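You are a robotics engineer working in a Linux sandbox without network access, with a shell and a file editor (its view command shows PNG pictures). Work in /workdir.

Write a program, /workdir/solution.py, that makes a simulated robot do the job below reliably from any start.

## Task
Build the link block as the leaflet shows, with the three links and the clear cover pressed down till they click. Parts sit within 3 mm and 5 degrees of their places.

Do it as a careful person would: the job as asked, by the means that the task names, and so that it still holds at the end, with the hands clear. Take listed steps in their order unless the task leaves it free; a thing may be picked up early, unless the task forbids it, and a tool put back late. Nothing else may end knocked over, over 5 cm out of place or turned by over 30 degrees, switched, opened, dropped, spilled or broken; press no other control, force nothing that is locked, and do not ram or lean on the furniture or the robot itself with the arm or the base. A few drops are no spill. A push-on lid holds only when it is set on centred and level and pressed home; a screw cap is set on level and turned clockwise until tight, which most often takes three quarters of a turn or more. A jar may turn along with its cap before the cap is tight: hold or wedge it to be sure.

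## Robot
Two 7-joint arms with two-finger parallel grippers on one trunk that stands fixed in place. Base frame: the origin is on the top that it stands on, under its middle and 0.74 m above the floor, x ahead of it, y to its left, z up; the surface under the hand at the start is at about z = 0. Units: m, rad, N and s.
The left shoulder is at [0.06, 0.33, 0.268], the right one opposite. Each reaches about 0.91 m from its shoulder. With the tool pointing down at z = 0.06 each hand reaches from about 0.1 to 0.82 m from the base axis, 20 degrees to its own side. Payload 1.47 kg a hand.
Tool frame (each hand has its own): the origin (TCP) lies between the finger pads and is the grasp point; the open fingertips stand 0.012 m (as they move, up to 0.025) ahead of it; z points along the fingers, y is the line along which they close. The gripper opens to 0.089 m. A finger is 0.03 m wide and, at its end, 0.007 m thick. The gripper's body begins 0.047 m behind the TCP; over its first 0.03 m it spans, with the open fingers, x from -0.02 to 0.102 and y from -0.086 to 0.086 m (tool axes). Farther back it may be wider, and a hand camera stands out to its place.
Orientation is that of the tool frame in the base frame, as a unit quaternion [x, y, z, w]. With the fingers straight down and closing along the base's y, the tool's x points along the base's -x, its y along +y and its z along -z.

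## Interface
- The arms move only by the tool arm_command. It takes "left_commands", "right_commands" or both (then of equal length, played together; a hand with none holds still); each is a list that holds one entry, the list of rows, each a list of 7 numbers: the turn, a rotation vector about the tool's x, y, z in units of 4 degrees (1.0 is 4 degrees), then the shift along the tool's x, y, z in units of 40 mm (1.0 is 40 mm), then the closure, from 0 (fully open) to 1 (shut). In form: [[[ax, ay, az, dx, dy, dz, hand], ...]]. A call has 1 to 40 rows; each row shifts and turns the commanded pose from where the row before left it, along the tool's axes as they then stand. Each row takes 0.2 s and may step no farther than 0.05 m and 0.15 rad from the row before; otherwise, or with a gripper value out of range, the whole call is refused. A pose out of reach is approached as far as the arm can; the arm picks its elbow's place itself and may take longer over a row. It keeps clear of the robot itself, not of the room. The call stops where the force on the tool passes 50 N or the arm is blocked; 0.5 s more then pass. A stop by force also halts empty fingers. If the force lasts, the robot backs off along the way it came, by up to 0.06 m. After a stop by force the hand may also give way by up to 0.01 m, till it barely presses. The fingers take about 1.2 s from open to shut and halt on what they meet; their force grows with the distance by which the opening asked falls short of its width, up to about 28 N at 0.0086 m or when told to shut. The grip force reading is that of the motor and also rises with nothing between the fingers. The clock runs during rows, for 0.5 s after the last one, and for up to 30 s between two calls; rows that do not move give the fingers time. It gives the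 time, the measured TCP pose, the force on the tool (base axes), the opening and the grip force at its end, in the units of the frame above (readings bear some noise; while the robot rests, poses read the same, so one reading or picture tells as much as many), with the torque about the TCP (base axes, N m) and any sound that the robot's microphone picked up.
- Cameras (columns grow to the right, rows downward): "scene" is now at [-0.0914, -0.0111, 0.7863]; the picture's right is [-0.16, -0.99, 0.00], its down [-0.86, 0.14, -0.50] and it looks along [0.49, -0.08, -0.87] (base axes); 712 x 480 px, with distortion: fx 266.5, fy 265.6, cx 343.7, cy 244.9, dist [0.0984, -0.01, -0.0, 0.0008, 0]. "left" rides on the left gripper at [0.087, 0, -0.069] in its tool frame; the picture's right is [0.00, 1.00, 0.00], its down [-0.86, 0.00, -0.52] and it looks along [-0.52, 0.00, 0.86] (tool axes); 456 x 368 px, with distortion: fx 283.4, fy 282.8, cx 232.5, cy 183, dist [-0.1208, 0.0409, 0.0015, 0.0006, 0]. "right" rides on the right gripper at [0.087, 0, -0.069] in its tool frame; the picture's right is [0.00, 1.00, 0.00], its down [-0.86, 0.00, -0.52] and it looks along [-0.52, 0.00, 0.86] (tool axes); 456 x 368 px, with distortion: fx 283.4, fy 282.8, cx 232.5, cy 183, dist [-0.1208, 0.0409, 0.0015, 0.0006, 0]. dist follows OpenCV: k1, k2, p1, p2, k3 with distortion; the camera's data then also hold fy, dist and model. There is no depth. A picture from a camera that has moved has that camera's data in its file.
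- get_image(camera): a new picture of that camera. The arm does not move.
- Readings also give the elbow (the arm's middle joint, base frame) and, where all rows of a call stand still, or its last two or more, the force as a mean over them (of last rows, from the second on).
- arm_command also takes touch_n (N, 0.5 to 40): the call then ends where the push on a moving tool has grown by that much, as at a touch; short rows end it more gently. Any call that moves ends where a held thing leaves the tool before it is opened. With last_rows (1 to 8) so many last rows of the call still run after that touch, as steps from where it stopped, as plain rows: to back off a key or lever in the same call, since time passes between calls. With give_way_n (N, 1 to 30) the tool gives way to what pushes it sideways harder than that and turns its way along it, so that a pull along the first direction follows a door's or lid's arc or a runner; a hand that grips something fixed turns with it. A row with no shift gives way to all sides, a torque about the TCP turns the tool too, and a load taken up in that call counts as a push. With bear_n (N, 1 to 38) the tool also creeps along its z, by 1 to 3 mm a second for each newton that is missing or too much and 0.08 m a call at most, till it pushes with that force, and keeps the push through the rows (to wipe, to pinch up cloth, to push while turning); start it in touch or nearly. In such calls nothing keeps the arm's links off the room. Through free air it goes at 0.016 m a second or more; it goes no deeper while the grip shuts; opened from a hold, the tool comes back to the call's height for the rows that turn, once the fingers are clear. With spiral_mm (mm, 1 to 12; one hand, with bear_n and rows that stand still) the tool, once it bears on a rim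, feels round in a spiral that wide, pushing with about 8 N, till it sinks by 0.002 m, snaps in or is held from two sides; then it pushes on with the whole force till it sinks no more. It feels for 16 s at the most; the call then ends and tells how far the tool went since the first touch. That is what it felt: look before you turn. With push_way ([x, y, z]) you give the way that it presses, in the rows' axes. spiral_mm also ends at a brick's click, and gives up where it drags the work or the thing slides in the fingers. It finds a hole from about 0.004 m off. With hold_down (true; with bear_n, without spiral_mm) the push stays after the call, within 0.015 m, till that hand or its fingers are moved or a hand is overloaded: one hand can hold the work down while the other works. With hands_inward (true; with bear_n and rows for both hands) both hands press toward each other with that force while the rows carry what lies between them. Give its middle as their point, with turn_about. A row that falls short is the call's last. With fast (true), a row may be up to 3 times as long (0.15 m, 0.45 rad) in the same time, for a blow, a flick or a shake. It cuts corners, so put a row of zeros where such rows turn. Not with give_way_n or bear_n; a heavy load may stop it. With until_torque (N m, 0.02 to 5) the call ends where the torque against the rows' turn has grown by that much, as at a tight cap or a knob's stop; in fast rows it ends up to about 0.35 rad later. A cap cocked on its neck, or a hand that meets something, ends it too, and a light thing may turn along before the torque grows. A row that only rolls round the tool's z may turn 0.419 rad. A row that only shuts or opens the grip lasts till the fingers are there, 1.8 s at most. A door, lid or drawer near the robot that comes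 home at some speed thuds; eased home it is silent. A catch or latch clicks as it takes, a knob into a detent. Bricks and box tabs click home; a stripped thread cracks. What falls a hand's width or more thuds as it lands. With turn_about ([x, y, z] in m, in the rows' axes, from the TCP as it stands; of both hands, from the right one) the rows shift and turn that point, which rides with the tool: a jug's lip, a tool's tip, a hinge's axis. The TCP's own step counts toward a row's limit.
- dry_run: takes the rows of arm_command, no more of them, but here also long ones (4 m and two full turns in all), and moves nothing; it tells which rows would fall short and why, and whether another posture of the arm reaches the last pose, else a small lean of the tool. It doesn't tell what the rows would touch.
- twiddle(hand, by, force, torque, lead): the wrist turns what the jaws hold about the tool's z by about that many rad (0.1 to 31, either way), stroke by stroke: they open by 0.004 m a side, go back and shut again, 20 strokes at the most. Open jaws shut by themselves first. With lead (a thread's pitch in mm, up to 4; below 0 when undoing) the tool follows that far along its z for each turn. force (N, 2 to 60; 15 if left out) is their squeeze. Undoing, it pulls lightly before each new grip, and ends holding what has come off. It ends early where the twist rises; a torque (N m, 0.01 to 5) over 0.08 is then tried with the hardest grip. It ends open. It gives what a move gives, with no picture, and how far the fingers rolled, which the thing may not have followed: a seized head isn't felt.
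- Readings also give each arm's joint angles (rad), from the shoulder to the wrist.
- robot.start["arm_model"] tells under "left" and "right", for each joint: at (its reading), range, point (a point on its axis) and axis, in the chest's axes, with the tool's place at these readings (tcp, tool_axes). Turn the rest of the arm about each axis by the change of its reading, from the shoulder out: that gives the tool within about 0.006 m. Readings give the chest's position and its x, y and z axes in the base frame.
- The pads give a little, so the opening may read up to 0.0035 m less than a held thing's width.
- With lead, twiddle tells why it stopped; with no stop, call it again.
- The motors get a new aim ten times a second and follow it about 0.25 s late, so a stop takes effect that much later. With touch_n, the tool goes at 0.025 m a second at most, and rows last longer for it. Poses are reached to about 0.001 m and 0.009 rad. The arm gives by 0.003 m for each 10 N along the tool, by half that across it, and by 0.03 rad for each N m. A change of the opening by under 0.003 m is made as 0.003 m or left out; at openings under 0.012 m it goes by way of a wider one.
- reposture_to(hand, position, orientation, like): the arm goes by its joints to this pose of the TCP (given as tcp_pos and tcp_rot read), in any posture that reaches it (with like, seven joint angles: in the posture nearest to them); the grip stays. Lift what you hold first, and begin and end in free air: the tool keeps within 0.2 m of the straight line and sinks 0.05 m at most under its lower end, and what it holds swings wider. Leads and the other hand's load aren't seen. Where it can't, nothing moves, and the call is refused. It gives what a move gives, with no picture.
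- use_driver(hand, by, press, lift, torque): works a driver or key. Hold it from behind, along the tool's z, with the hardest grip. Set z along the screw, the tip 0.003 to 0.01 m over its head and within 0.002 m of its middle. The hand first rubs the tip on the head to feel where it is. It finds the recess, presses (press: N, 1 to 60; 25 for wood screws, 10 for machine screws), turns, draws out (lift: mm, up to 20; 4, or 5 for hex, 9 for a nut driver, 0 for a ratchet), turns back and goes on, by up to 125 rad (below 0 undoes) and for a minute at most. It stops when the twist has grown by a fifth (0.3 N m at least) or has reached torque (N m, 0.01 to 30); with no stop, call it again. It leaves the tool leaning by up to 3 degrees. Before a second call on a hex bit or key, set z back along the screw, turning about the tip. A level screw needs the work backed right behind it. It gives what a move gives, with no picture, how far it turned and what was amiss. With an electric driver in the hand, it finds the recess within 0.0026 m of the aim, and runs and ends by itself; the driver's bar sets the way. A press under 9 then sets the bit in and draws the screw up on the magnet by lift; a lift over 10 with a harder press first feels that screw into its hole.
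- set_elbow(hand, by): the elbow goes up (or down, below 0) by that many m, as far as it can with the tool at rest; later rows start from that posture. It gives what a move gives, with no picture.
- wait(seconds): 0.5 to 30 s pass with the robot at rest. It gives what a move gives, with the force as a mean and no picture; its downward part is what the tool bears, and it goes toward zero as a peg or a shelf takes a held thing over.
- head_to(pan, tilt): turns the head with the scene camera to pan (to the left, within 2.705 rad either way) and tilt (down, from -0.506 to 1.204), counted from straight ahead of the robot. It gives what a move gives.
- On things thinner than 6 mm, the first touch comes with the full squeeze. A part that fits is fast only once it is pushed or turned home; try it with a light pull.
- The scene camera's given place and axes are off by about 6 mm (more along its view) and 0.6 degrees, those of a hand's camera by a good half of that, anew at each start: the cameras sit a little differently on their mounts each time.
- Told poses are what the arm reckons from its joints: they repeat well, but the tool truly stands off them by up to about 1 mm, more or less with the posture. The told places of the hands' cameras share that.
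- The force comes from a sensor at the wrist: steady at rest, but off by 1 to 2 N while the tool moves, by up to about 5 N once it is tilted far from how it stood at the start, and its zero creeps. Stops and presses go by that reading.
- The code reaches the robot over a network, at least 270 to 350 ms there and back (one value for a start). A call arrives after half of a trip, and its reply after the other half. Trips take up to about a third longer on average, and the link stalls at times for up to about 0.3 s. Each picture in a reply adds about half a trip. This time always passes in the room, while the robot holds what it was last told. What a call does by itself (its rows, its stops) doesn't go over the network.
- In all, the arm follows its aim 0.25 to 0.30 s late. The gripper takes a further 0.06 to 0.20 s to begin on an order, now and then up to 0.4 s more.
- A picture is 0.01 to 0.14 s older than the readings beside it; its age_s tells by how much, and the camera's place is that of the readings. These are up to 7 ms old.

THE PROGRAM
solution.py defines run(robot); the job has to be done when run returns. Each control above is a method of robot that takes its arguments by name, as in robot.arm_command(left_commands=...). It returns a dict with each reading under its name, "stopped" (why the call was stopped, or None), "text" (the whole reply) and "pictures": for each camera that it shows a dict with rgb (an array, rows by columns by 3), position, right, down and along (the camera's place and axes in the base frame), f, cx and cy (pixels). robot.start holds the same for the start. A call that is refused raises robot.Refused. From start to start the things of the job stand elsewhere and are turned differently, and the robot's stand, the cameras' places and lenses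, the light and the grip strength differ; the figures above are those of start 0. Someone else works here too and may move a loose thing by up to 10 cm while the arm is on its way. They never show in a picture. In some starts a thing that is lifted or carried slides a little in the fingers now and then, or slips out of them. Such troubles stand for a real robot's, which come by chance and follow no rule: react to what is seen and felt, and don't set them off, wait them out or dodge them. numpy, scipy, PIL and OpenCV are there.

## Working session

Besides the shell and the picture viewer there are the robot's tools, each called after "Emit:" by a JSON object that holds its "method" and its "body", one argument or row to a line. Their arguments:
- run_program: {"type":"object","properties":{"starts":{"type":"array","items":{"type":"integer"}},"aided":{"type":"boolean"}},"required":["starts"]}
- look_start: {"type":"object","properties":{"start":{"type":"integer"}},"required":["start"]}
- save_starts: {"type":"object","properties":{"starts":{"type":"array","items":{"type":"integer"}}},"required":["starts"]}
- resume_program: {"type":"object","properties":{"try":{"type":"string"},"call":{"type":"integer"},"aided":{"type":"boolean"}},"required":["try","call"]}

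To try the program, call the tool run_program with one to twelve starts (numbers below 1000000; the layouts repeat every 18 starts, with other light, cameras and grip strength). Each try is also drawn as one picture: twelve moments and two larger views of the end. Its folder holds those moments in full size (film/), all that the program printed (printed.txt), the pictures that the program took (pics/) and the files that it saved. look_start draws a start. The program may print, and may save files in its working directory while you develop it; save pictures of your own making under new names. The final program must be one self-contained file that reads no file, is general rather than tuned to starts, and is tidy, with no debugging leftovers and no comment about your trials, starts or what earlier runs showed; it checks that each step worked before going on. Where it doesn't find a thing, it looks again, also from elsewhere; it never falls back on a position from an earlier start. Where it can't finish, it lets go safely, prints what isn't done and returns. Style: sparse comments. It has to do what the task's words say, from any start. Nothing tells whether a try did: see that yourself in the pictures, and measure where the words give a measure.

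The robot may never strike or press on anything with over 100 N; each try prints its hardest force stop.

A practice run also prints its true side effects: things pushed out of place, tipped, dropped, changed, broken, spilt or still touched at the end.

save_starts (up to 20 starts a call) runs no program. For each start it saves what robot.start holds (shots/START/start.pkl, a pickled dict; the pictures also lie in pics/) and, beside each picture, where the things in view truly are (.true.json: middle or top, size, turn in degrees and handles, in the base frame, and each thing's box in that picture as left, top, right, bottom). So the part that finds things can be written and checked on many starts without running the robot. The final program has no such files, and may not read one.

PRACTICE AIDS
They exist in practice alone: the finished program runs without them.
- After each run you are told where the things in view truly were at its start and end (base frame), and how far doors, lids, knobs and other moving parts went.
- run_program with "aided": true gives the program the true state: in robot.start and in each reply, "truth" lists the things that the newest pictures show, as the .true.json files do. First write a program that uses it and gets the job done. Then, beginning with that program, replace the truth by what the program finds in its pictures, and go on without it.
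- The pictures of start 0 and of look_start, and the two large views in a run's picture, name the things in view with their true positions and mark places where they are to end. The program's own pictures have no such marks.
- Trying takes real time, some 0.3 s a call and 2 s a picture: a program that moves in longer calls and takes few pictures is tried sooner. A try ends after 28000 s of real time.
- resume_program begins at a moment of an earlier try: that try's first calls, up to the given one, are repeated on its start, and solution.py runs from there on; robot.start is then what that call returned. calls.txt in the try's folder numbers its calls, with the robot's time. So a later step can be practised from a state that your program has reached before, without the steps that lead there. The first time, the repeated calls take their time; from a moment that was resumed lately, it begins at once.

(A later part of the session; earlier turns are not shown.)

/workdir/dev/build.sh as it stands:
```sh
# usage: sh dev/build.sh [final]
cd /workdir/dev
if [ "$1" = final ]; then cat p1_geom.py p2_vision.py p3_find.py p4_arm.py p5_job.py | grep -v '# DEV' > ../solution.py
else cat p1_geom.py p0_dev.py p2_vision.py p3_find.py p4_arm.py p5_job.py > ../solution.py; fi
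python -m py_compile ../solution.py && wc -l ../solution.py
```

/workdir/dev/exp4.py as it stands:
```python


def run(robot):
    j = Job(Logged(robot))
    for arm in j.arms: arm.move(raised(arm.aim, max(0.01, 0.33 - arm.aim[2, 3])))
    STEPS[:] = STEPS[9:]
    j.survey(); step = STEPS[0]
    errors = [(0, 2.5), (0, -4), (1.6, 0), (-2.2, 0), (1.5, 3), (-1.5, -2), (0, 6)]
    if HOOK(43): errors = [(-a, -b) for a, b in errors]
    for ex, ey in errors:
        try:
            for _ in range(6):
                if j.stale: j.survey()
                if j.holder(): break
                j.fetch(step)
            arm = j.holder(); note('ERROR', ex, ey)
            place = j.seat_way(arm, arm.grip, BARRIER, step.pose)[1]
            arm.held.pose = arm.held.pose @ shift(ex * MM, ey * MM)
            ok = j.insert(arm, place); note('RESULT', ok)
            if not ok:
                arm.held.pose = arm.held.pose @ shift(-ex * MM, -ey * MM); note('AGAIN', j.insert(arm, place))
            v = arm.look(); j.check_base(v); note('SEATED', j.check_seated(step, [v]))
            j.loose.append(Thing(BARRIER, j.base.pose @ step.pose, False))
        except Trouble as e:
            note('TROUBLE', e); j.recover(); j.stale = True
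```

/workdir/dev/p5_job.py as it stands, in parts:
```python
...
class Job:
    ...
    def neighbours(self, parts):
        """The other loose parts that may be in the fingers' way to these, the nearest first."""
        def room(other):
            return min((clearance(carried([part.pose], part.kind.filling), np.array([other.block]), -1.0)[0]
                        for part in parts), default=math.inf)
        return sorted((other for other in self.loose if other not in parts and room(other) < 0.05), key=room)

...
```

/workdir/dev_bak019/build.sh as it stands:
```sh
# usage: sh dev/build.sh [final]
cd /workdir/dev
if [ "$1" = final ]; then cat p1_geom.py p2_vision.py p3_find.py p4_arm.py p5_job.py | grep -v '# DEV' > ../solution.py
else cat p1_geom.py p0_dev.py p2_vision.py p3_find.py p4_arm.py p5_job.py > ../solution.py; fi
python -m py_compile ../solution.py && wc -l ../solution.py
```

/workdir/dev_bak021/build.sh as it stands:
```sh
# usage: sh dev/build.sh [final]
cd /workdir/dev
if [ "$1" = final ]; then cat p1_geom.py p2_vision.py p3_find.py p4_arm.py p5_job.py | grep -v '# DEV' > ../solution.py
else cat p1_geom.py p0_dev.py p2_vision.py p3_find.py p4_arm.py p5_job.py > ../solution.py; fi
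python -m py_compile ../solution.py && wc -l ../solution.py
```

```bash
cd /workdir; for r in 42 43; do grep -vE " base | part |above|survey|calib|label| grip |take|SEATED True" runs/023_start$r/notes.txt | cut -c1-110; done
```

```text
45/128 ERROR 0 2.5
50/137   touch 15.6 (0.4 0.3 15.6|-0.2 -0.5 0.1) [ 0.8 -0.3  0.9]
51/139    bears -51 [-0.3  0.8  3. ] 0.1 [-25.8  -4.2]
52/141    bears -44 [-1.1 -0.2  5.2] -0.2 [-23.9  -4.1]
53/145    bears -17 [ 1.3 -0.4  3.3] -0.1 [-28.2  -4.1]
54/147    bears -40 [-0.1 -0.2  3.7] -0.3 [-26.5  -3.9]
55/150    bears -42 [ 0.1 -0.7  4.1] -0.4 [-26.3  -3.5]
57/154   press -0.2 [ 1.3 -3.8 12.5] 
60/159 RESULT True
61/159   seated (1.0 0.2 4.4|0.0 0.0 0.0) 1.46
67/174   examined barrier 3 1.55 ('(1.0 1.2 0.0|0.0 0.0 -0.0)', [215.0, 20.0, 49.0], [0.0, 0.0, 1.0])
75/195 ERROR 0 -4
80/202   touch 15.4 (-0.0 -0.7 15.4|0.0 0.2 -0.1) [ 0.8  0.5 -0.1]
81/204    bears 39 [-0.3  0.5  4.7] -0.6 [-26.3   3.3]
82/206    bears 40 [-0.7 -0.1  3. ] -0.6 [-24.4   3.6]
83/209    bears 35 [1.1 0.2 4.9] -0.5 [-28.1   3.8]
84/212    bears 35 [-0.4  0.2  3.2] -1.0 [-26.6   3.5]
85/214    bears 31 [-0.3  1.1  3.4] -1.0 [-26.7   2.9]
86/216    bears 32 [-0.6  0.8  3.6] -0.9 [-26.3   1.3]
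87/219    bears 32 [-0.2  1.   3.6] -1.0 [-26.5   0.8]
88/221    bears 51 [-1.3  0.1  3.6] -1.2 [-24.7   0.2]
89/224    bears 48 [1.4 0.2 3.2] -0.9 [-28.2   0.1]
90/227    bears 44 [0.  0.1 3.4] -1.4 [-26.6  -0. ]
91/229    bears 50 [-0.2  0.1  1.4] -1.3 [-26.5  -0.4]
92/231    bears 40 [-0.4  0.7  4.8] -1.3 [-26.1  -2. ]
93/234    bears 52 [-0.3  0.6  3. ] -1.3 [-26.3  -2.9]
94/236    bears 63 [-0.5 -1.2  2.7] -1.6 [-24.   -3.4]
95/240    bears 60 [1.5 0.2 2.9] -1.5 [-28.2  -3.5]
98/245 RESULT False
102/250   load (7.5 0.0 -2.5|0.0 2.8 -0.0) 1.68 20
106/262   touch 1.8 (0.4 -0.6 1.8|0.3 0.1 -0.1) [0.7 0.9 0.7]
108/265 AGAIN True
109/265   seated (0.1 -0.0 1.6|0.0 0.0 0.0) 1.56
116/276 ERROR 1.6 0
121/282   touch 16.0 (0.1 -0.1 16.0|-0.2 0.1 -0.0) [1.3 0.5 0.5]
122/284    bears -25 [-0.5  0.9  3.1] 0.0 [-27.5  -0.4]
124/289   press -0.2 [-1.4  4.4 13. ] 
127/294 RESULT True
128/294   seated (0.9 -0.2 -3.9|0.0 0.0 0.0) 1.35
134/311   examined barrier 3 1.59 ('(1.8 0.8 0.0|0.0 0.0 -0.0)', [216.0, 19.0, 49.0], [0.0, 0.0, 1.0])
141/326 ERROR -2.2 0
146/333   touch 16.0 (0.0 -0.4 16.0|-0.3 -0.2 0.3) [0.6 0.5 0.6]
147/335    bears 36 [-0.3 -0.8  4.8] 0.1 [-23.6  -1. ]
148/337    bears 35 [ 0.1 -0.4  3. ] 0.4 [-21.4  -1.2]
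149/341    bears 29 [0.6 0.1 2.8] 0.2 [-25.7  -0.6]
150/344    bears -4 [-1.1  0.5  5.4] 0.0 [-22.9  -1. ]
151/346    bears 23 [-0.2 -0.8  4.6] 0.2 [-23.   -0.3]
152/348    bears -11 [-0.5  0.3  3.2] 0.2 [-22.9  -0.9]
153/350    bears 12 [-0.1 -0.8  2.7] 0.2 [-22.8  -0.1]
154/353    bears -14 [-0.9  0.1  3.3] 0.3 [-20.7   0.2]
155/357    bears -17 [-0.8  0.9  5.6] 0.0 [-24.6   0.5]
156/359    bears -15 [-0.6  0.2  3.3] 0.1 [-22.8   0.3]
157/362    bears 37 [ 0.6 -1.3  4.7] -0.1 [-22.9   1.2]
158/364    bears 20 [ 0.  -0.7  2.9] 0.1 [-22.5   0.6]
159/366    bears -20 [-0.4  0.9  3.7] -0.1 [-22.5  -0.4]
160/369    bears -8 [-1.   0.   3.4] -0.1 [-19.2  -1. ]
161/373    bears 1 [-0.3  0.7  5.7] -0.1 [-24.6  -0.8]
163/376 RESULT False
167/384   load (0.1 0.0 -1.5|0.0 0.6 0.0) 1.55 20
172/397   touch 1.4 (0.4 -0.3 1.4|0.2 0.4 0.4) [0.7 0.5 0.5]
174/400 AGAIN True
175/400   seated (0.1 0.1 1.7|0.0 0.0 0.0) 1.51
182/410 ERROR 1.5 3
187/417   touch 15.9 (1.1 -0.8 15.9|0.0 -0.1 0.2) [1.3 0.4 0.3]
188/419    bears -31 [-1.   1.   5.6] 0.0 [-26.9  -3.4]
189/422    bears -37 [-0.8  0.2  3.7] 0.0 [-25.2  -3.4]
190/425    bears -4 [1.4 0.  3.3] -0.1 [-28.8  -3.3]
191/427    bears -32 [-0.7  0.3  4.2] -0.3 [-27.3  -3.8]
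192/430    bears -37 [-0.9  1.1  6.5] -0.3 [-27.2  -2.7]
194/434   press -0.5 [-1.1  4.2 12.7] 
197/438 RESULT True
198/438   seated (0.2 0.0 2.2|0.0 0.0 0.0) 1.51
205/448 ERROR -1.5 -2
210/455   touch 15.9 (0.2 -0.9 15.9|-0.0 0.0 0.1) [0.4 0.  0.1]
211/457    bears -8 [-0.6  0.4  2.9] 0.1 [-24.1   1.9]
212/460    bears -1 [-1.1 -0.1  4.7] 0.0 [-21.9   1.7]
213/463    bears 11 [1.  0.3 4.7] 0.0 [-26.   2.]
214/466    bears -13 [-0.9  1.   5.6] 0.0 [-24.6   2.5]
215/468    bears 5 [-0.6 -0.3  5.2] 0.0 [-23.8   3. ]
216/470    bears -16 [-1.   1.   5.7] 0.0 [-23.7   2.8]
217/472    bears 1 [0.5 0.  3.1] 0.0 [-24.2   3.3]
218/475    bears -17 [-1.4  0.8  5.7] -0.3 [-21.9   3.1]
219/478    bears 1 [0.6 0.  3.1] -0.1 [-26.2   3.7]
220/481    bears -22 [-0.7  0.3  3.5] 0.0 [-23.8   3.3]
221/483    bears 20 [ 0.  -0.9  3.2] -0.2 [-23.6   4.7]
222/485    bears -11 [-1.   0.8  6. ] -0.1 [-23.7   3.9]
223/488    bears -10 [-0.9  0.8  6.1] 0.1 [-23.9   4.9]
224/490    bears -14 [-0.7 -0.6  3.2] -0.1 [-21.    4.5]
225/494    bears 3 [0.7 0.6 5.6] 0.0 [-26.4   4.6]
227/498 RESULT False
231/505   load (-0.0 0.0 -2.2|0.0 -0.2 0.0) 1.64 20
235/517   touch 2.0 (0.5 0.1 2.0|0.1 0.3 -0.0) [ 0.5 -0.3  0.3]
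237/520 AGAIN True
238/520   seated (0.1 0.1 1.7|0.0 0.0 0.0) 1.49
245/530 ERROR 0 6
250/537   touch 16.1 (0.3 -0.1 16.1|-0.1 -0.1 -0.0) [ 1.  -0.2  0.1]
251/539    bears -20 [-0.5  0.5  3.3] -0.1 [-25.6  -6.7]
252/542    bears -38 [-1.8  1.1  6.3] -0.3 [-23.5  -7. ]
253/545    bears -35 [0.3 0.9 5.5] -0.4 [-27.2  -6.7]
254/548    bears -39 [-0.5  0.5  3.7] -0.1 [-26.1  -6.8]
255/550    bears -47 [-0.3 -0.9  2.8] -0.6 [-25.6  -5.8]
256/552    bears -43 [ 0.  -0.5  4.6] -0.6 [-25.8  -5.3]
257/554    bears -25 [ 0.4 -1.2  4.2] -0.6 [-25.5  -4.5]
258/557    bears -18 [-0.8 -1.5  4.5] -0.5 [-23.7  -4.1]
259/560    bears -41 [1.  0.5 4.7] -0.6 [-27.5  -3.7]
260/563    bears -36 [-1.   1.1  6. ] -0.6 [-25.6  -3.1]
261/565    bears -26 [-0.2 -1.2  2.8] -0.7 [-25.5  -2. ]
262/568    bears -31 [ 0.  -1.   4.4] -0.8 [-25.7  -1.5]
263/570    bears -27 [ 0.2 -1.5  4.4] -0.8 [-25.8  -0.6]
266/576 RESULT True
267/576   seated (0.7 -0.1 -6.4|0.0 0.0 0.0) 1.32
274/594   examined barrier 3 1.66 ('(-0.5 0.6 0.1|-1.1 1.8 -0.1)', [215.0, 20.0, 49.0], [-0.04, -0.0, 1.0])
45/126 ERROR 0 -2.5
45/126 TROUBLE the right hand finds no clear way
72/194 ERROR 0 4
76/216   load (-2.9 0.1 -1.2|-0.0 -0.1 0.0) 1.64 1
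80/227   touch 1.2 (1.1 0.4 1.2|-0.0 0.1 -0.0) [ 0.2 -1.   1.2]
82/230 RESULT True
83/230   seated (-0.1 -0.1 1.8|0.0 0.0 0.0) 1.52
91/246 ERROR -1.6 0
96/253   touch 15.2 (0.5 0.4 15.2|-0.1 -0.0 -0.2) [-0.1 -0.4 -0.4]
98/257   press -0.4 [-1.9 -3.4 13.7] 
101/262 RESULT True
102/262   seated (1.0 0.1 6.6|0.0 0.0 0.0) 1.31
108/278   examined barrier 3 1.7 ('(0.1 -0.1 -0.2|-0.8 1.7 -0.2)', [326.0, -12.0, 49.0], [-0.03, -0.0, 1.0])
115/293 ERROR 2.2 0
120/300   touch 16.0 (0.2 -0.0 16.0|0.0 0.0 -0.1) [-0.2 -0.5  0.5]
121/302    bears 14 [-1.5 -0.1  4.7] -0.1 [-27.6  -0.2]
122/304    bears -10 [-0.2  0.6  1. ] -1.1 [-25.6  -1.1]
124/310   press -0.3 [ 1.2 -2.7 13.2] 
127/315 RESULT True
128/315   seated (-0.8 -0.2 -5.0|0.0 0.0 0.0) 1.44
134/330   examined barrier 3 1.75 ('(0.5 -0.2 -0.1|0.7 -1.9 -0.1)', [325.0, -13.0, 49.0], [0.03, -0.0, 1.0])
141/345 ERROR -1.5 -3
146/352   touch 15.7 (0.1 0.8 15.7|0.1 -0.0 -0.1) [-0.4 -0.2  0.4]
147/354    bears 25 [ 0.1 -0.6  5.1] -0.2 [-24.    3.2]
148/357    bears 3 [-0.8  0.6  3.2] -0.1 [-22.5   3.5]
149/360    bears 24 [1.4 0.2 2.9] 0.0 [-26.6   3.3]
150/362    bears 33 [ 0.3 -0.4  3.7] -0.3 [-25.2   3.2]
151/365    bears 42 [0.  0.8 3.2] -0.2 [-25.    2.6]
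152/367    bears 20 [-0.1  1.1  3.2] -0.2 [-24.9   1.6]
154/371   press -0.5 [-2.1 -3.1 13.2] 
157/376 RESULT True
158/376   seated (1.0 0.2 5.7|0.0 0.0 0.0) 1.32
164/392   examined barrier 3 1.64 ('(2.0 0.7 0.0|0.0 0.0 -0.0)', [327.0, -12.0, 49.0], [0.0, 0.0, 1.0])
171/407 ERROR 1.5 2
176/415   touch 0.0 (0.9 1.2 0.0|0.5 -0.0 -0.2) [-0.9  2.1  0.7]
178/418 RESULT True
179/418   seated (0.1 -0.1 1.2|0.0 0.0 0.0) 1.55
186/428 ERROR 0 -6
191/435   touch 16.0 (0.6 0.2 16.0|0.0 0.0 -0.1) [-0.1 -0.4  0.4]
192/437    bears 55 [ 0.6 -1.6  4.9] -0.1 [-25.5   6.2]
193/439    bears 25 [-1.2  0.   5.4] -0.1 [-23.2   6.2]
194/443    bears 37 [ 0.8 -1.   5.5] -0.3 [-27.2   5.7]
195/446    bears 38 [-0.5 -0.6  4.2] -0.2 [-25.8   5.5]
196/448    bears 28 [-0.1  0.8  4. ] -0.3 [-25.6   5.1]
197/450    bears 42 [-0.5 -0.1  6.1] -0.7 [-24.9   4.1]
198/452    bears 67 [-0.2  0.4  3.6] -0.4 [-25.2   3. ]
199/455    bears 62 [-0.9 -1.1  4.3] -0.4 [-23.1   3. ]
200/459    bears 48 [ 0.5 -1.1  5.8] -0.4 [-26.6   1.9]
201/461    bears 46 [-0.5 -0.3  4. ] -0.7 [-25.3   1.9]
202/464    bears 55 [-0.8  0.2  3.8] -0.6 [-24.7   1.3]
203/466    bears 57 [-0.2  0.6  4. ] -0.6 [-24.7   0.4]
205/470   press -0.6 [-2.1 -2.5 13.7] 
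208/476 RESULT True
209/476   seated (0.8 0.1 6.1|0.0 0.0 0.0) 1.34
215/491   examined barrier 3 1.66 ('(1.8 0.1 0.0|0.0 0.0 0.0)', [327.0, -12.0, 49.0], [0.0, 0.0, 1.0])
```

```bash
cd /workdir; sed -n '36,52p' runs/023_start43/log.txt | cut -c1-250; grep -c "finds no clear" runs/01[78]*/printed.txt runs/021*/printed.txt
```

```text
36 arm_command {'left_commands': '34 rows sum [-0.0, 0.0, -67.5, -0.16, -0.04, 0.0] c=0.00'} t=96.3 [342.   13.7 130. ] q[0.78, -0.01, 0.07, 2.36, -0.0, 0.79, 2.76] w=88.9 F[0.3 0.  0.1] 
37 get_image {'camera': 'left'}  
38 arm_command {'left_commands': '14 rows sum [-0.0, 0.0, 0.08, 13.45, 3.7, -4.75] c=0.00'} t=113.7 [301.5 570.8 320.1] q[0.32, -0.75, -0.77, 2.19, -0.49, 1.54, 1.63] w=88.9 F[ 0.2 -0.1 -0.3] 
39 arm_command {'right_commands': '1 rows sum [0.0, 0.0, 0.0, 0.0, 0.0, 0.0] c=0.77'} t=116.7 [ 300.4 -570.3  320.3] q[-0.48, -0.49, -0.24, 2.22, -0.11, 1.4, -2.59] w=20.0 F[-0.3 -0.2 -0.1] 
40 reposture_to {'hand': 'right', 'position': [0.29, -0.3, 0.15], 'like': [0.48, -0.88, -0.34, 2.92, -0.29, 1.09, -2.74], 'orientation': [0.0, 1.0, 0.0, 0.0]} t=119.0 [ 285.1 -295.5  153.1] q[0.49, -0.88, -0.34, 2.92, -0.3, 1.09, -2.73] w=20.0 F[-0.3
41 get_image {'camera': 'right'}  
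42 arm_command {'right_commands': '1 rows sum [0.0, 0.0, -0.32, 0.0, 0.01, 0.62] c=0.77'} t=120.6 [ 285.  -295.8  128.1] q[0.48, -0.83, -0.38, 2.97, -0.33, 1.0, -2.74] w=20.0 F[-0.1 -0.1  0. ] 
43 arm_command {'right_commands': '8 rows sum [-0.06, -0.03, -0.05, -0.01, -0.0, 0.88] c=0.77', 'touch_n': 7} t=123.1 [ 286.4 -296.2   92.8] q[0.48, -0.72, -0.43, 3.03, -0.37, 0.82, -2.76] w=20.0 F[-0.4 -0.6  0. ] 
44 arm_command {'right_commands': '1 rows sum [0.0, 0.0, 0.0, 0.0, 0.0, 0.0] c=1.00'} t=124.8 [ 286.3 -296.6   92.8] q[0.47, -0.72, -0.42, 3.03, -0.37, 0.82, -2.74] w=4.4 F[-0.7 -2.7 -0.3] 
45 arm_command {'right_commands': '1 rows sum [0.0, 0.0, 0.0, 0.0, 0.0, -1.12] c=1.00'} t=125.9 [ 286.3 -295.6  138.3] q[0.49, -0.86, -0.38, 2.96, -0.33, 1.03, -2.75] w=4.0 F[ 0.1 -0.2 -0.3] 
46 arm_command {'right_commands': '1 rows sum [0.0, 0.0, 0.0, 0.0, 0.0, 0.0] c=1.00'} t=128.4 [ 285.7 -296.   137.9] q[0.49, -0.86, -0.38, 2.96, -0.33, 1.03, -2.75] w=4.0 F[-0.3 -0.3 -0.6] 
47 arm_command {'right_commands': '2 rows sum [0.0, 0.0, 0.0, -0.01, 0.01, -2.0] c=1.00'} t=129.8 [ 286.3 -296.3  217.9] q[0.53, -0.95, -0.31, 2.76, -0.26, 1.31, -2.75] w=4.0 F[-0.3 -0.4 -0.2] 
48 reposture_to {'hand': 'left', 'position': [0.3, 0.57, 0.32], 'like': [-0.69, -0.48, -0.08, 2.23, -0.04, 1.39, 1.63], 'orientation': [0.37, 0.93, 0.0, 0.0]} t=132.0 [299.8 570.2 319.5] q[-0.69, -0.48, -0.08, 2.23, -0.04, 1.39, 1.63] w=88.9 F[0.4 0.
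49 reposture_to {'hand': 'right', 'position': [0.3, -0.57, 0.32], 'like': [-0.68, -0.48, -0.08, 2.23, -0.04, 1.39, 2.38], 'orientation': [-0.01, 1.0, 0.0, 0.0]} t=138.9 [ 299.7 -570.1  319.8] q[-0.69, -0.48, -0.08, 2.23, -0.04, 1.39, 2.37] w=4.0 F[-0
50 arm_command {'left_commands': '36 rows sum [-0.49, -0.6, 70.36, -0.38, 2.95, 0.55] c=0.00'} t=147.0 [239.8 109.8 330.3] q[1.04, -0.66, -0.23, 2.32, 0.07, 1.5, -1.68] w=88.9 F[ 0.5 -0.1  0. ] 
51 get_image {'camera': 'left'}  
52 arm_command {'left_commands': '6 rows sum [0.0, 0.0, 0.0, -3.91, 4.83, -0.83] c=0.00'} t=149.7 [259.9 359.7 329.6] q[0.82, -1.06, -0.58, 2.34, -0.31, 1.85, -2.07] w=88.9 F[ 0.3 -0.1 -0.2] 
runs/017_start56/printed.txt:0
runs/017_start58/printed.txt:0
runs/017_start63/printed.txt:0
runs/017_start64/printed.txt:0
runs/017_start67/printed.txt:0
runs/017_start74/printed.txt:0
runs/018_start75/printed.txt:0
runs/018_start82/printed.txt:0
runs/018_start85/printed.txt:0
runs/018_start86/printed.txt:0
runs/021_start901/printed.txt:0
runs/021_start902/printed.txt:0
runs/021_start903/printed.txt:0
runs/021_start906/printed.txt:0
```

```bash
cd /workdir; echo "dict()" > dev/cfg.py; sh dev/build.sh
```

```text
2019 ../solution.py
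```

Emit:
{"method": "run_program", "body": {
  "starts": [90,93,99,101]
}}

```text
start 90: the program crashed; ended at 95 s after 39 calls; force stops 0; side effects: none; picture: runs/024_start90/film.png
truly, at the start (base frame, m): link block base middle [0.303, -0.146, 0.014], turned -122.0 degrees; large fork terminal middle [0.326, 0.293, 0.025], turned 135.0 degrees; large fork terminal middle [0.355, 0.011, 0.025], turned -170.0 degrees; large fork terminal middle [0.215, 0.164, 0.025], turned -179.0 degrees; large fork terminal middle [0.444, 0.214, 0.025], turned -167.0 degrees; large fork terminal middle [0.316, 0.15, 0.029], turned 109.0 degrees; large fork terminal middle [0.439, 0.322, 0.008], turned -25.0 degrees; blue barrier middle [0.314, -0.384, 0.041], turned -91.0 degrees; blue barrier middle [0.312, -0.474, 0.041], turned -91.0 degrees; copper link middle [0.187, 0.313, 0.007], turned -77.0 degrees; copper link middle [0.386, 0.151, 0.022], turned -90.0 degrees; copper link middle [0.455, 0.03, 0.007], turned -16.0 degrees; clear cover middle [0.427, -0.476, 0.062], turned 91.0 degrees; black parts board middle [0.33, 0.15, 0.009], turned -90.0 degrees; link block leaflet middle [0.603, -0.146, 0.133], turned -90.0 degrees; black parts board middle [0.365, -0.431, 0.009], turned -91.0 degrees
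truly, at the end (base frame, m): link block base middle [0.303, -0.146, 0.014], turned -122.0 degrees; large fork terminal middle [0.326, 0.293, 0.025], turned 135.0 degrees; large fork terminal middle [0.355, 0.011, 0.025], turned -170.0 degrees; large fork terminal middle [0.215, 0.164, 0.025], turned -179.0 degrees; large fork terminal middle [0.444, 0.214, 0.025], turned -167.0 degrees; large fork terminal middle [0.316, 0.15, 0.029], turned 109.0 degrees; large fork terminal middle [0.439, 0.322, 0.008], turned -25.0 degrees; blue barrier middle [0.314, -0.384, 0.041], turned -91.0 degrees; blue barrier middle [0.312, -0.474, 0.041], turned -91.0 degrees; copper link middle [0.187, 0.313, 0.007], turned -77.0 degrees; copper link middle [0.386, 0.151, 0.022], turned -90.0 degrees; copper link middle [0.455, 0.03, 0.007], turned -16.0 degrees; clear cover middle [0.427, -0.476, 0.062], turned 91.0 degrees; link block leaflet middle [0.603, -0.146, 0.133], turned -90.0 degrees; black parts board middle [0.33, 0.15, 0.009], turned -90.0 degrees; duster middle [0.321, -0.684, 0.017], its own corners [[0.385, -0.754, 0.001], [0.421, -0.677, 0.009], [0.23, -0.639, 0.001], [0.259, -0.776, 0.001]], 27% lying open
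Traceback (most recent call last):
  File "solution.py", line 2019, in run
    Job(robot).run()
    ~~~~~~~~~~~~~~^^
  File "solution.py", line 2007, in run
    self.build()
    ~~~~~~~~~~^^
  File "solution.py", line 1979, in build
    self.survey()
    ~~~~~~~~~~~^^
  File "solution.py", line 1402, in survey
    note('survey', [(t.kind.name[0] + '?' * t.doubtful, round(t.score, 2), (t.middle * 1000).round().tolist(), round(angle_between(t.pose[:3, 2], UP))) for t in self.loose])  # DEV
                                      ~~~~^~~~~~~~~~~~
TypeError: can't multiply sequence by non-int of type 'numpy.bool'

start 93: the program crashed; ended at 89 s after 37 calls; force stops 0; side effects: none; picture: runs/024_start93/film.png
truly, at the start (base frame, m): link block base middle [0.253, -0.088, 0.014], turned -113.0 degrees; large fork terminal middle [0.212, 0.275, 0.029], turned 20.0 degrees; large fork terminal middle [0.161, 0.06, 0.025], turned 54.0 degrees; large fork terminal middle [0.344, 0.344, 0.025], turned -157.0 degrees; large fork terminal middle [0.167, 0.292, 0.025], turned -88.0 degrees; large fork terminal middle [0.395, 0.338, 0.025], turned 45.0 degrees; large fork terminal middle [0.266, 0.125, 0.029], turned -132.0 degrees; blue barrier middle [0.228, -0.324, 0.041], turned -90.0 degrees; blue barrier middle [0.228, -0.414, 0.041], turned -90.0 degrees; copper link middle [0.147, 0.236, 0.007], turned -178.0 degrees; copper link middle [0.336, 0.201, 0.022], turned -90.0 degrees; copper link middle [0.336, 0.126, 0.022], turned -90.0 degrees; clear cover middle [0.448, -0.299, 0.054], turned 115.0 degrees; link block leaflet middle [0.559, -0.031, 0.133], turned -91.0 degrees; black parts board middle [0.28, 0.2, 0.009], turned -90.0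 degrees; black parts board middle [0.28, -0.37, 0.009], turned -90.0 degrees
truly, at the end (base frame, m): link block base middle [0.253, -0.088, 0.014], turned -113.0 degrees; large fork terminal middle [0.212, 0.275, 0.029], turned 20.0 degrees; large fork terminal middle [0.161, 0.06, 0.025], turned 54.0 degrees; large fork terminal middle [0.344, 0.344, 0.025], turned -157.0 degrees; large fork terminal middle [0.167, 0.292, 0.025], turned -88.0 degrees; large fork terminal middle [0.395, 0.338, 0.025], turned 45.0 degrees; large fork terminal middle [0.266, 0.125, 0.029], turned -132.0 degrees; blue barrier middle [0.228, -0.324, 0.041], turned -90.0 degrees; blue barrier middle [0.228, -0.414, 0.041], turned -90.0 degrees; copper link middle [0.147, 0.236, 0.007], turned -178.0 degrees; copper link middle [0.336, 0.201, 0.022], turned -90.0 degrees; copper link middle [0.336, 0.126, 0.022], turned -90.0 degrees; clear cover middle [0.448, -0.299, 0.054], turned 115.0 degrees; black parts board middle [0.28, 0.2, 0.009], turned -90.0 degrees; duster middle [0.271, -0.634, 0.017], its own corners [[0.335, -0.704, 0.001], [0.371, -0.627, 0.009], [0.181, -0.589, 0.001], [0.21, -0.726, 0.001]], 27% lying open; black parts board middle [0.28, -0.37, 0.009], turned -90.0 degrees
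truly, parts that move: door lever turns from 0 (shut) to 40 (open) degrees: -0 at the start, -0 to -0 on the way, -0 at the end
Traceback (most recent call last):
  File "solution.py", line 2019, in run
    Job(robot).run()
    ~~~~~~~~~~~~~~^^
  File "solution.py", line 2007, in run
    self.build()
    ~~~~~~~~~~^^
  File "solution.py", line 1979, in build
    self.survey()
    ~~~~~~~~~~~^^
  File "solution.py", line 1402, in survey
    note('survey', [(t.kind.name[0] + '?' * t.doubtful, round(t.score, 2), (t.middle * 1000).round().tolist(), round(angle_between(t.pose[:3, 2], UP))) for t in self.loose])  # DEV
                                      ~~~~^~~~~~~~~~~~
TypeError: can't multiply sequence by non-int of type 'numpy.bool'

start 99: the program crashed; ended at 90 s after 37 calls; force stops 0; side effects: none; picture: runs/024_start99/film.png
truly, at the start (base frame, m): link block base middle [0.351, -0.029, 0.014], turned 133.0 degrees; large fork terminal middle [0.262, 0.325, 0.029], turned 20.0 degrees; large fork terminal middle [0.262, 0.25, 0.029], turned 21.0 degrees; large fork terminal middle [0.193, 0.423, 0.025], turned 30.0 degrees; large fork terminal middle [0.219, 0.355, 0.025], turned 146.0 degrees; large fork terminal middle [0.444, 0.285, 0.025], turned 147.0 degrees; large fork terminal middle [0.316, 0.175, 0.029], turned -132.0 degrees; blue barrier middle [0.278, -0.268, 0.041], turned -86.0 degrees; blue barrier middle [0.284, -0.358, 0.041], turned -86.0 degrees; copper link middle [0.386, 0.326, 0.022], turned -90.0 degrees; copper link middle [0.386, 0.251, 0.022], turned -90.0 degrees; copper link middle [0.273, 0.43, 0.018], turned -77.0 degrees; clear cover middle [0.331, -0.428, 0.062], turned 2.0 degrees; black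 parts board middle [0.33, 0.25, 0.009], turned -90.0 degrees; link block leaflet middle [0.622, -0.123, 0.133], turned -92.0 degrees; black parts board middle [0.333, -0.31, 0.009], turned -86.0 degrees
truly, at the end (base frame, m): link block base middle [0.351, -0.029, 0.014], turned 133.0 degrees; large fork terminal middle [0.262, 0.325, 0.029], turned 20.0 degrees; large fork terminal middle [0.262, 0.25, 0.029], turned 21.0 degrees; large fork terminal middle [0.444, 0.285, 0.025], turned 147.0 degrees; large fork terminal middle [0.316, 0.175, 0.029], turned -132.0 degrees; blue barrier middle [0.278, -0.268, 0.041], turned -86.0 degrees; blue barrier middle [0.284, -0.358, 0.041], turned -86.0 degrees; copper link middle [0.386, 0.326, 0.022], turned -90.0 degrees; copper link middle [0.386, 0.251, 0.022], turned -90.0 degrees; clear cover middle [0.331, -0.428, 0.062], turned 2.0 degrees; link block leaflet middle [0.622, -0.123, 0.133], turned -92.0 degrees; black parts board middle [0.333, -0.31, 0.009], turned -86.0 degrees; duster middle [0.321, -0.584, 0.017], its own corners [[0.385, -0.654, 0.001], [0.421, -0.577, 0.009], [0.23, -0.539, 0.001], [0.259, -0.676, 0.001]], 27% lying open; black parts board middle [0.33, 0.25, 0.009], turned -90.0 degrees
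Traceback (most recent call last):
  File "solution.py", line 2019, in run
    Job(robot).run()
    ~~~~~~~~~~~~~~^^
  File "solution.py", line 2007, in run
    self.build()
    ~~~~~~~~~~^^
  File "solution.py", line 1979, in build
    self.survey()
    ~~~~~~~~~~~^^
  File "solution.py", line 1402, in survey
    note('survey', [(t.kind.name[0] + '?' * t.doubtful, round(t.score, 2), (t.middle * 1000).round().tolist(), round(angle_between(t.pose[:3, 2], UP))) for t in self.loose])  # DEV
                                      ~~~~^~~~~~~~~~~~
TypeError: can't multiply sequence by non-int of type 'numpy.bool'

start 101: the program crashed; ended at 101 s after 38 calls; force stops 0; side effects: none; picture: runs/024_start101/film.png
truly, at the start (base frame, m): link block base middle [0.188, -0.029, 0.014], turned 16.0 degrees; large fork terminal middle [0.238, 0.105, 0.025], turned -79.0 degrees; large fork terminal middle [0.162, 0.175, 0.029], turned -84.0 degrees; large fork terminal middle [0.216, 0.325, 0.029], turned -167.0 degrees; large fork terminal middle [0.216, 0.25, 0.029], turned 109.0 degrees; large fork terminal middle [0.273, 0.394, 0.025], turned 35.0 degrees; blue barrier middle [0.189, -0.25, 0.041], turned -87.0 degrees; blue barrier middle [0.194, -0.34, 0.041], turned -87.0 degrees; copper link middle [0.286, 0.326, 0.022], turned -90.0 degrees; copper link middle [0.388, 0.287, 0.007], turned 1.0 degrees; copper link middle [0.286, 0.176, 0.022], turned -90.0 degrees; clear cover middle [0.333, -0.347, 0.062], turned -158.0 degrees; black parts board middle [0.23, 0.25, 0.009], turned -90.0 degrees; link block leaflet middle [0.492, 0.015, 0.133], turned -94.0 degrees; black parts board middle [0.244, -0.294, 0.009], turned -87.0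 degrees
truly, at the end (base frame, m): link block base middle [0.188, -0.029, 0.014], turned 16.0 degrees; large fork terminal middle [0.238, 0.105, 0.025], turned -79.0 degrees; large fork terminal middle [0.162, 0.175, 0.029], turned -84.0 degrees; large fork terminal middle [0.216, 0.325, 0.029], turned -167.0 degrees; large fork terminal middle [0.273, 0.394, 0.025], turned 35.0 degrees; blue barrier middle [0.189, -0.25, 0.041], turned -87.0 degrees; blue barrier middle [0.194, -0.34, 0.041], turned -87.0 degrees; copper link middle [0.286, 0.326, 0.022], turned -90.0 degrees; copper link middle [0.388, 0.287, 0.007], turned 1.0 degrees; copper link middle [0.286, 0.176, 0.022], turned -90.0 degrees; clear cover middle [0.333, -0.347, 0.062], turned -158.0 degrees; black parts board middle [0.23, 0.25, 0.009], turned -90.0 degrees; link block leaflet middle [0.492, 0.015, 0.133], turned -94.0 degrees; black parts board middle [0.244, -0.294, 0.009], turned -87.0 degrees; duster middle [0.221, -0.584, 0.017], its own corners [[0.285, -0.654, 0.001], [0.321, -0.577, 0.009], [0.13, -0.539, 0.001], [0.159, -0.676, 0.001]], 27% lying open
Traceback (most recent call last):
  File "solution.py", line 2019, in run
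    Job(robot).run()
    ~~~~~~~~~~~~~~^^
  File "solution.py", line 2007, in run
    self.build()
    ~~~~~~~~~~^^
  File "solution.py", line 1979, in build
    self.survey()
    ~~~~~~~~~~~^^
  File "solution.py", line 1402, in survey
    note('survey', [(t.kind.name[0] + '?' * t.doubtful, round(t.score, 2), (t.middle * 1000).round().tolist(), round(angle_between(t.pose[:3, 2], UP))) for t in self.loose])  # DEV
                                      ~~~~^~~~~~~~~~~~
TypeError: can't multiply sequence by non-int of type 'numpy.bool'
```

```bash
cd /workdir && grep -n "doubtful" dev/p5_job.py && cat dev/cfg.py && cat dev/build.sh && wc -l dev/p*.py
```

```text
224:        settled = [part.middle for part in self.loose if not part.doubtful]
239:            part.doubtful = part.kind is COVER or part.pose[2, 2] < 0.98 or self.surveys > 1 and moved
240:        note('survey', [(t.kind.name[0] + '?' * t.doubtful, round(t.score, 2), (t.middle * 1000).round().tolist(), round(angle_between(t.pose[:3, 2], UP))) for t in self.loose])  # DEV
501:        if part.doubtful and arm not in part.views:
509:        part.doubtful = True
dict()
# usage: sh dev/build.sh [final]
cd /workdir/dev
if [ "$1" = final ]; then cat p1_geom.py p2_vision.py p3_find.py p4_arm.py p5_job.py | grep -v '# DEV' > ../solution.py
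else cat p1_geom.py p0_dev.py p2_vision.py p3_find.py p4_arm.py p5_job.py > ../solution.py; fi
python -m py_compile ../solution.py && wc -l ../solution.py
    49 dev/p0_dev.py
   131 dev/p1_geom.py
   287 dev/p2_vision.py
   307 dev/p3_find.py
   388 dev/p4_arm.py
   857 dev/p5_job.py
  2019 total
```

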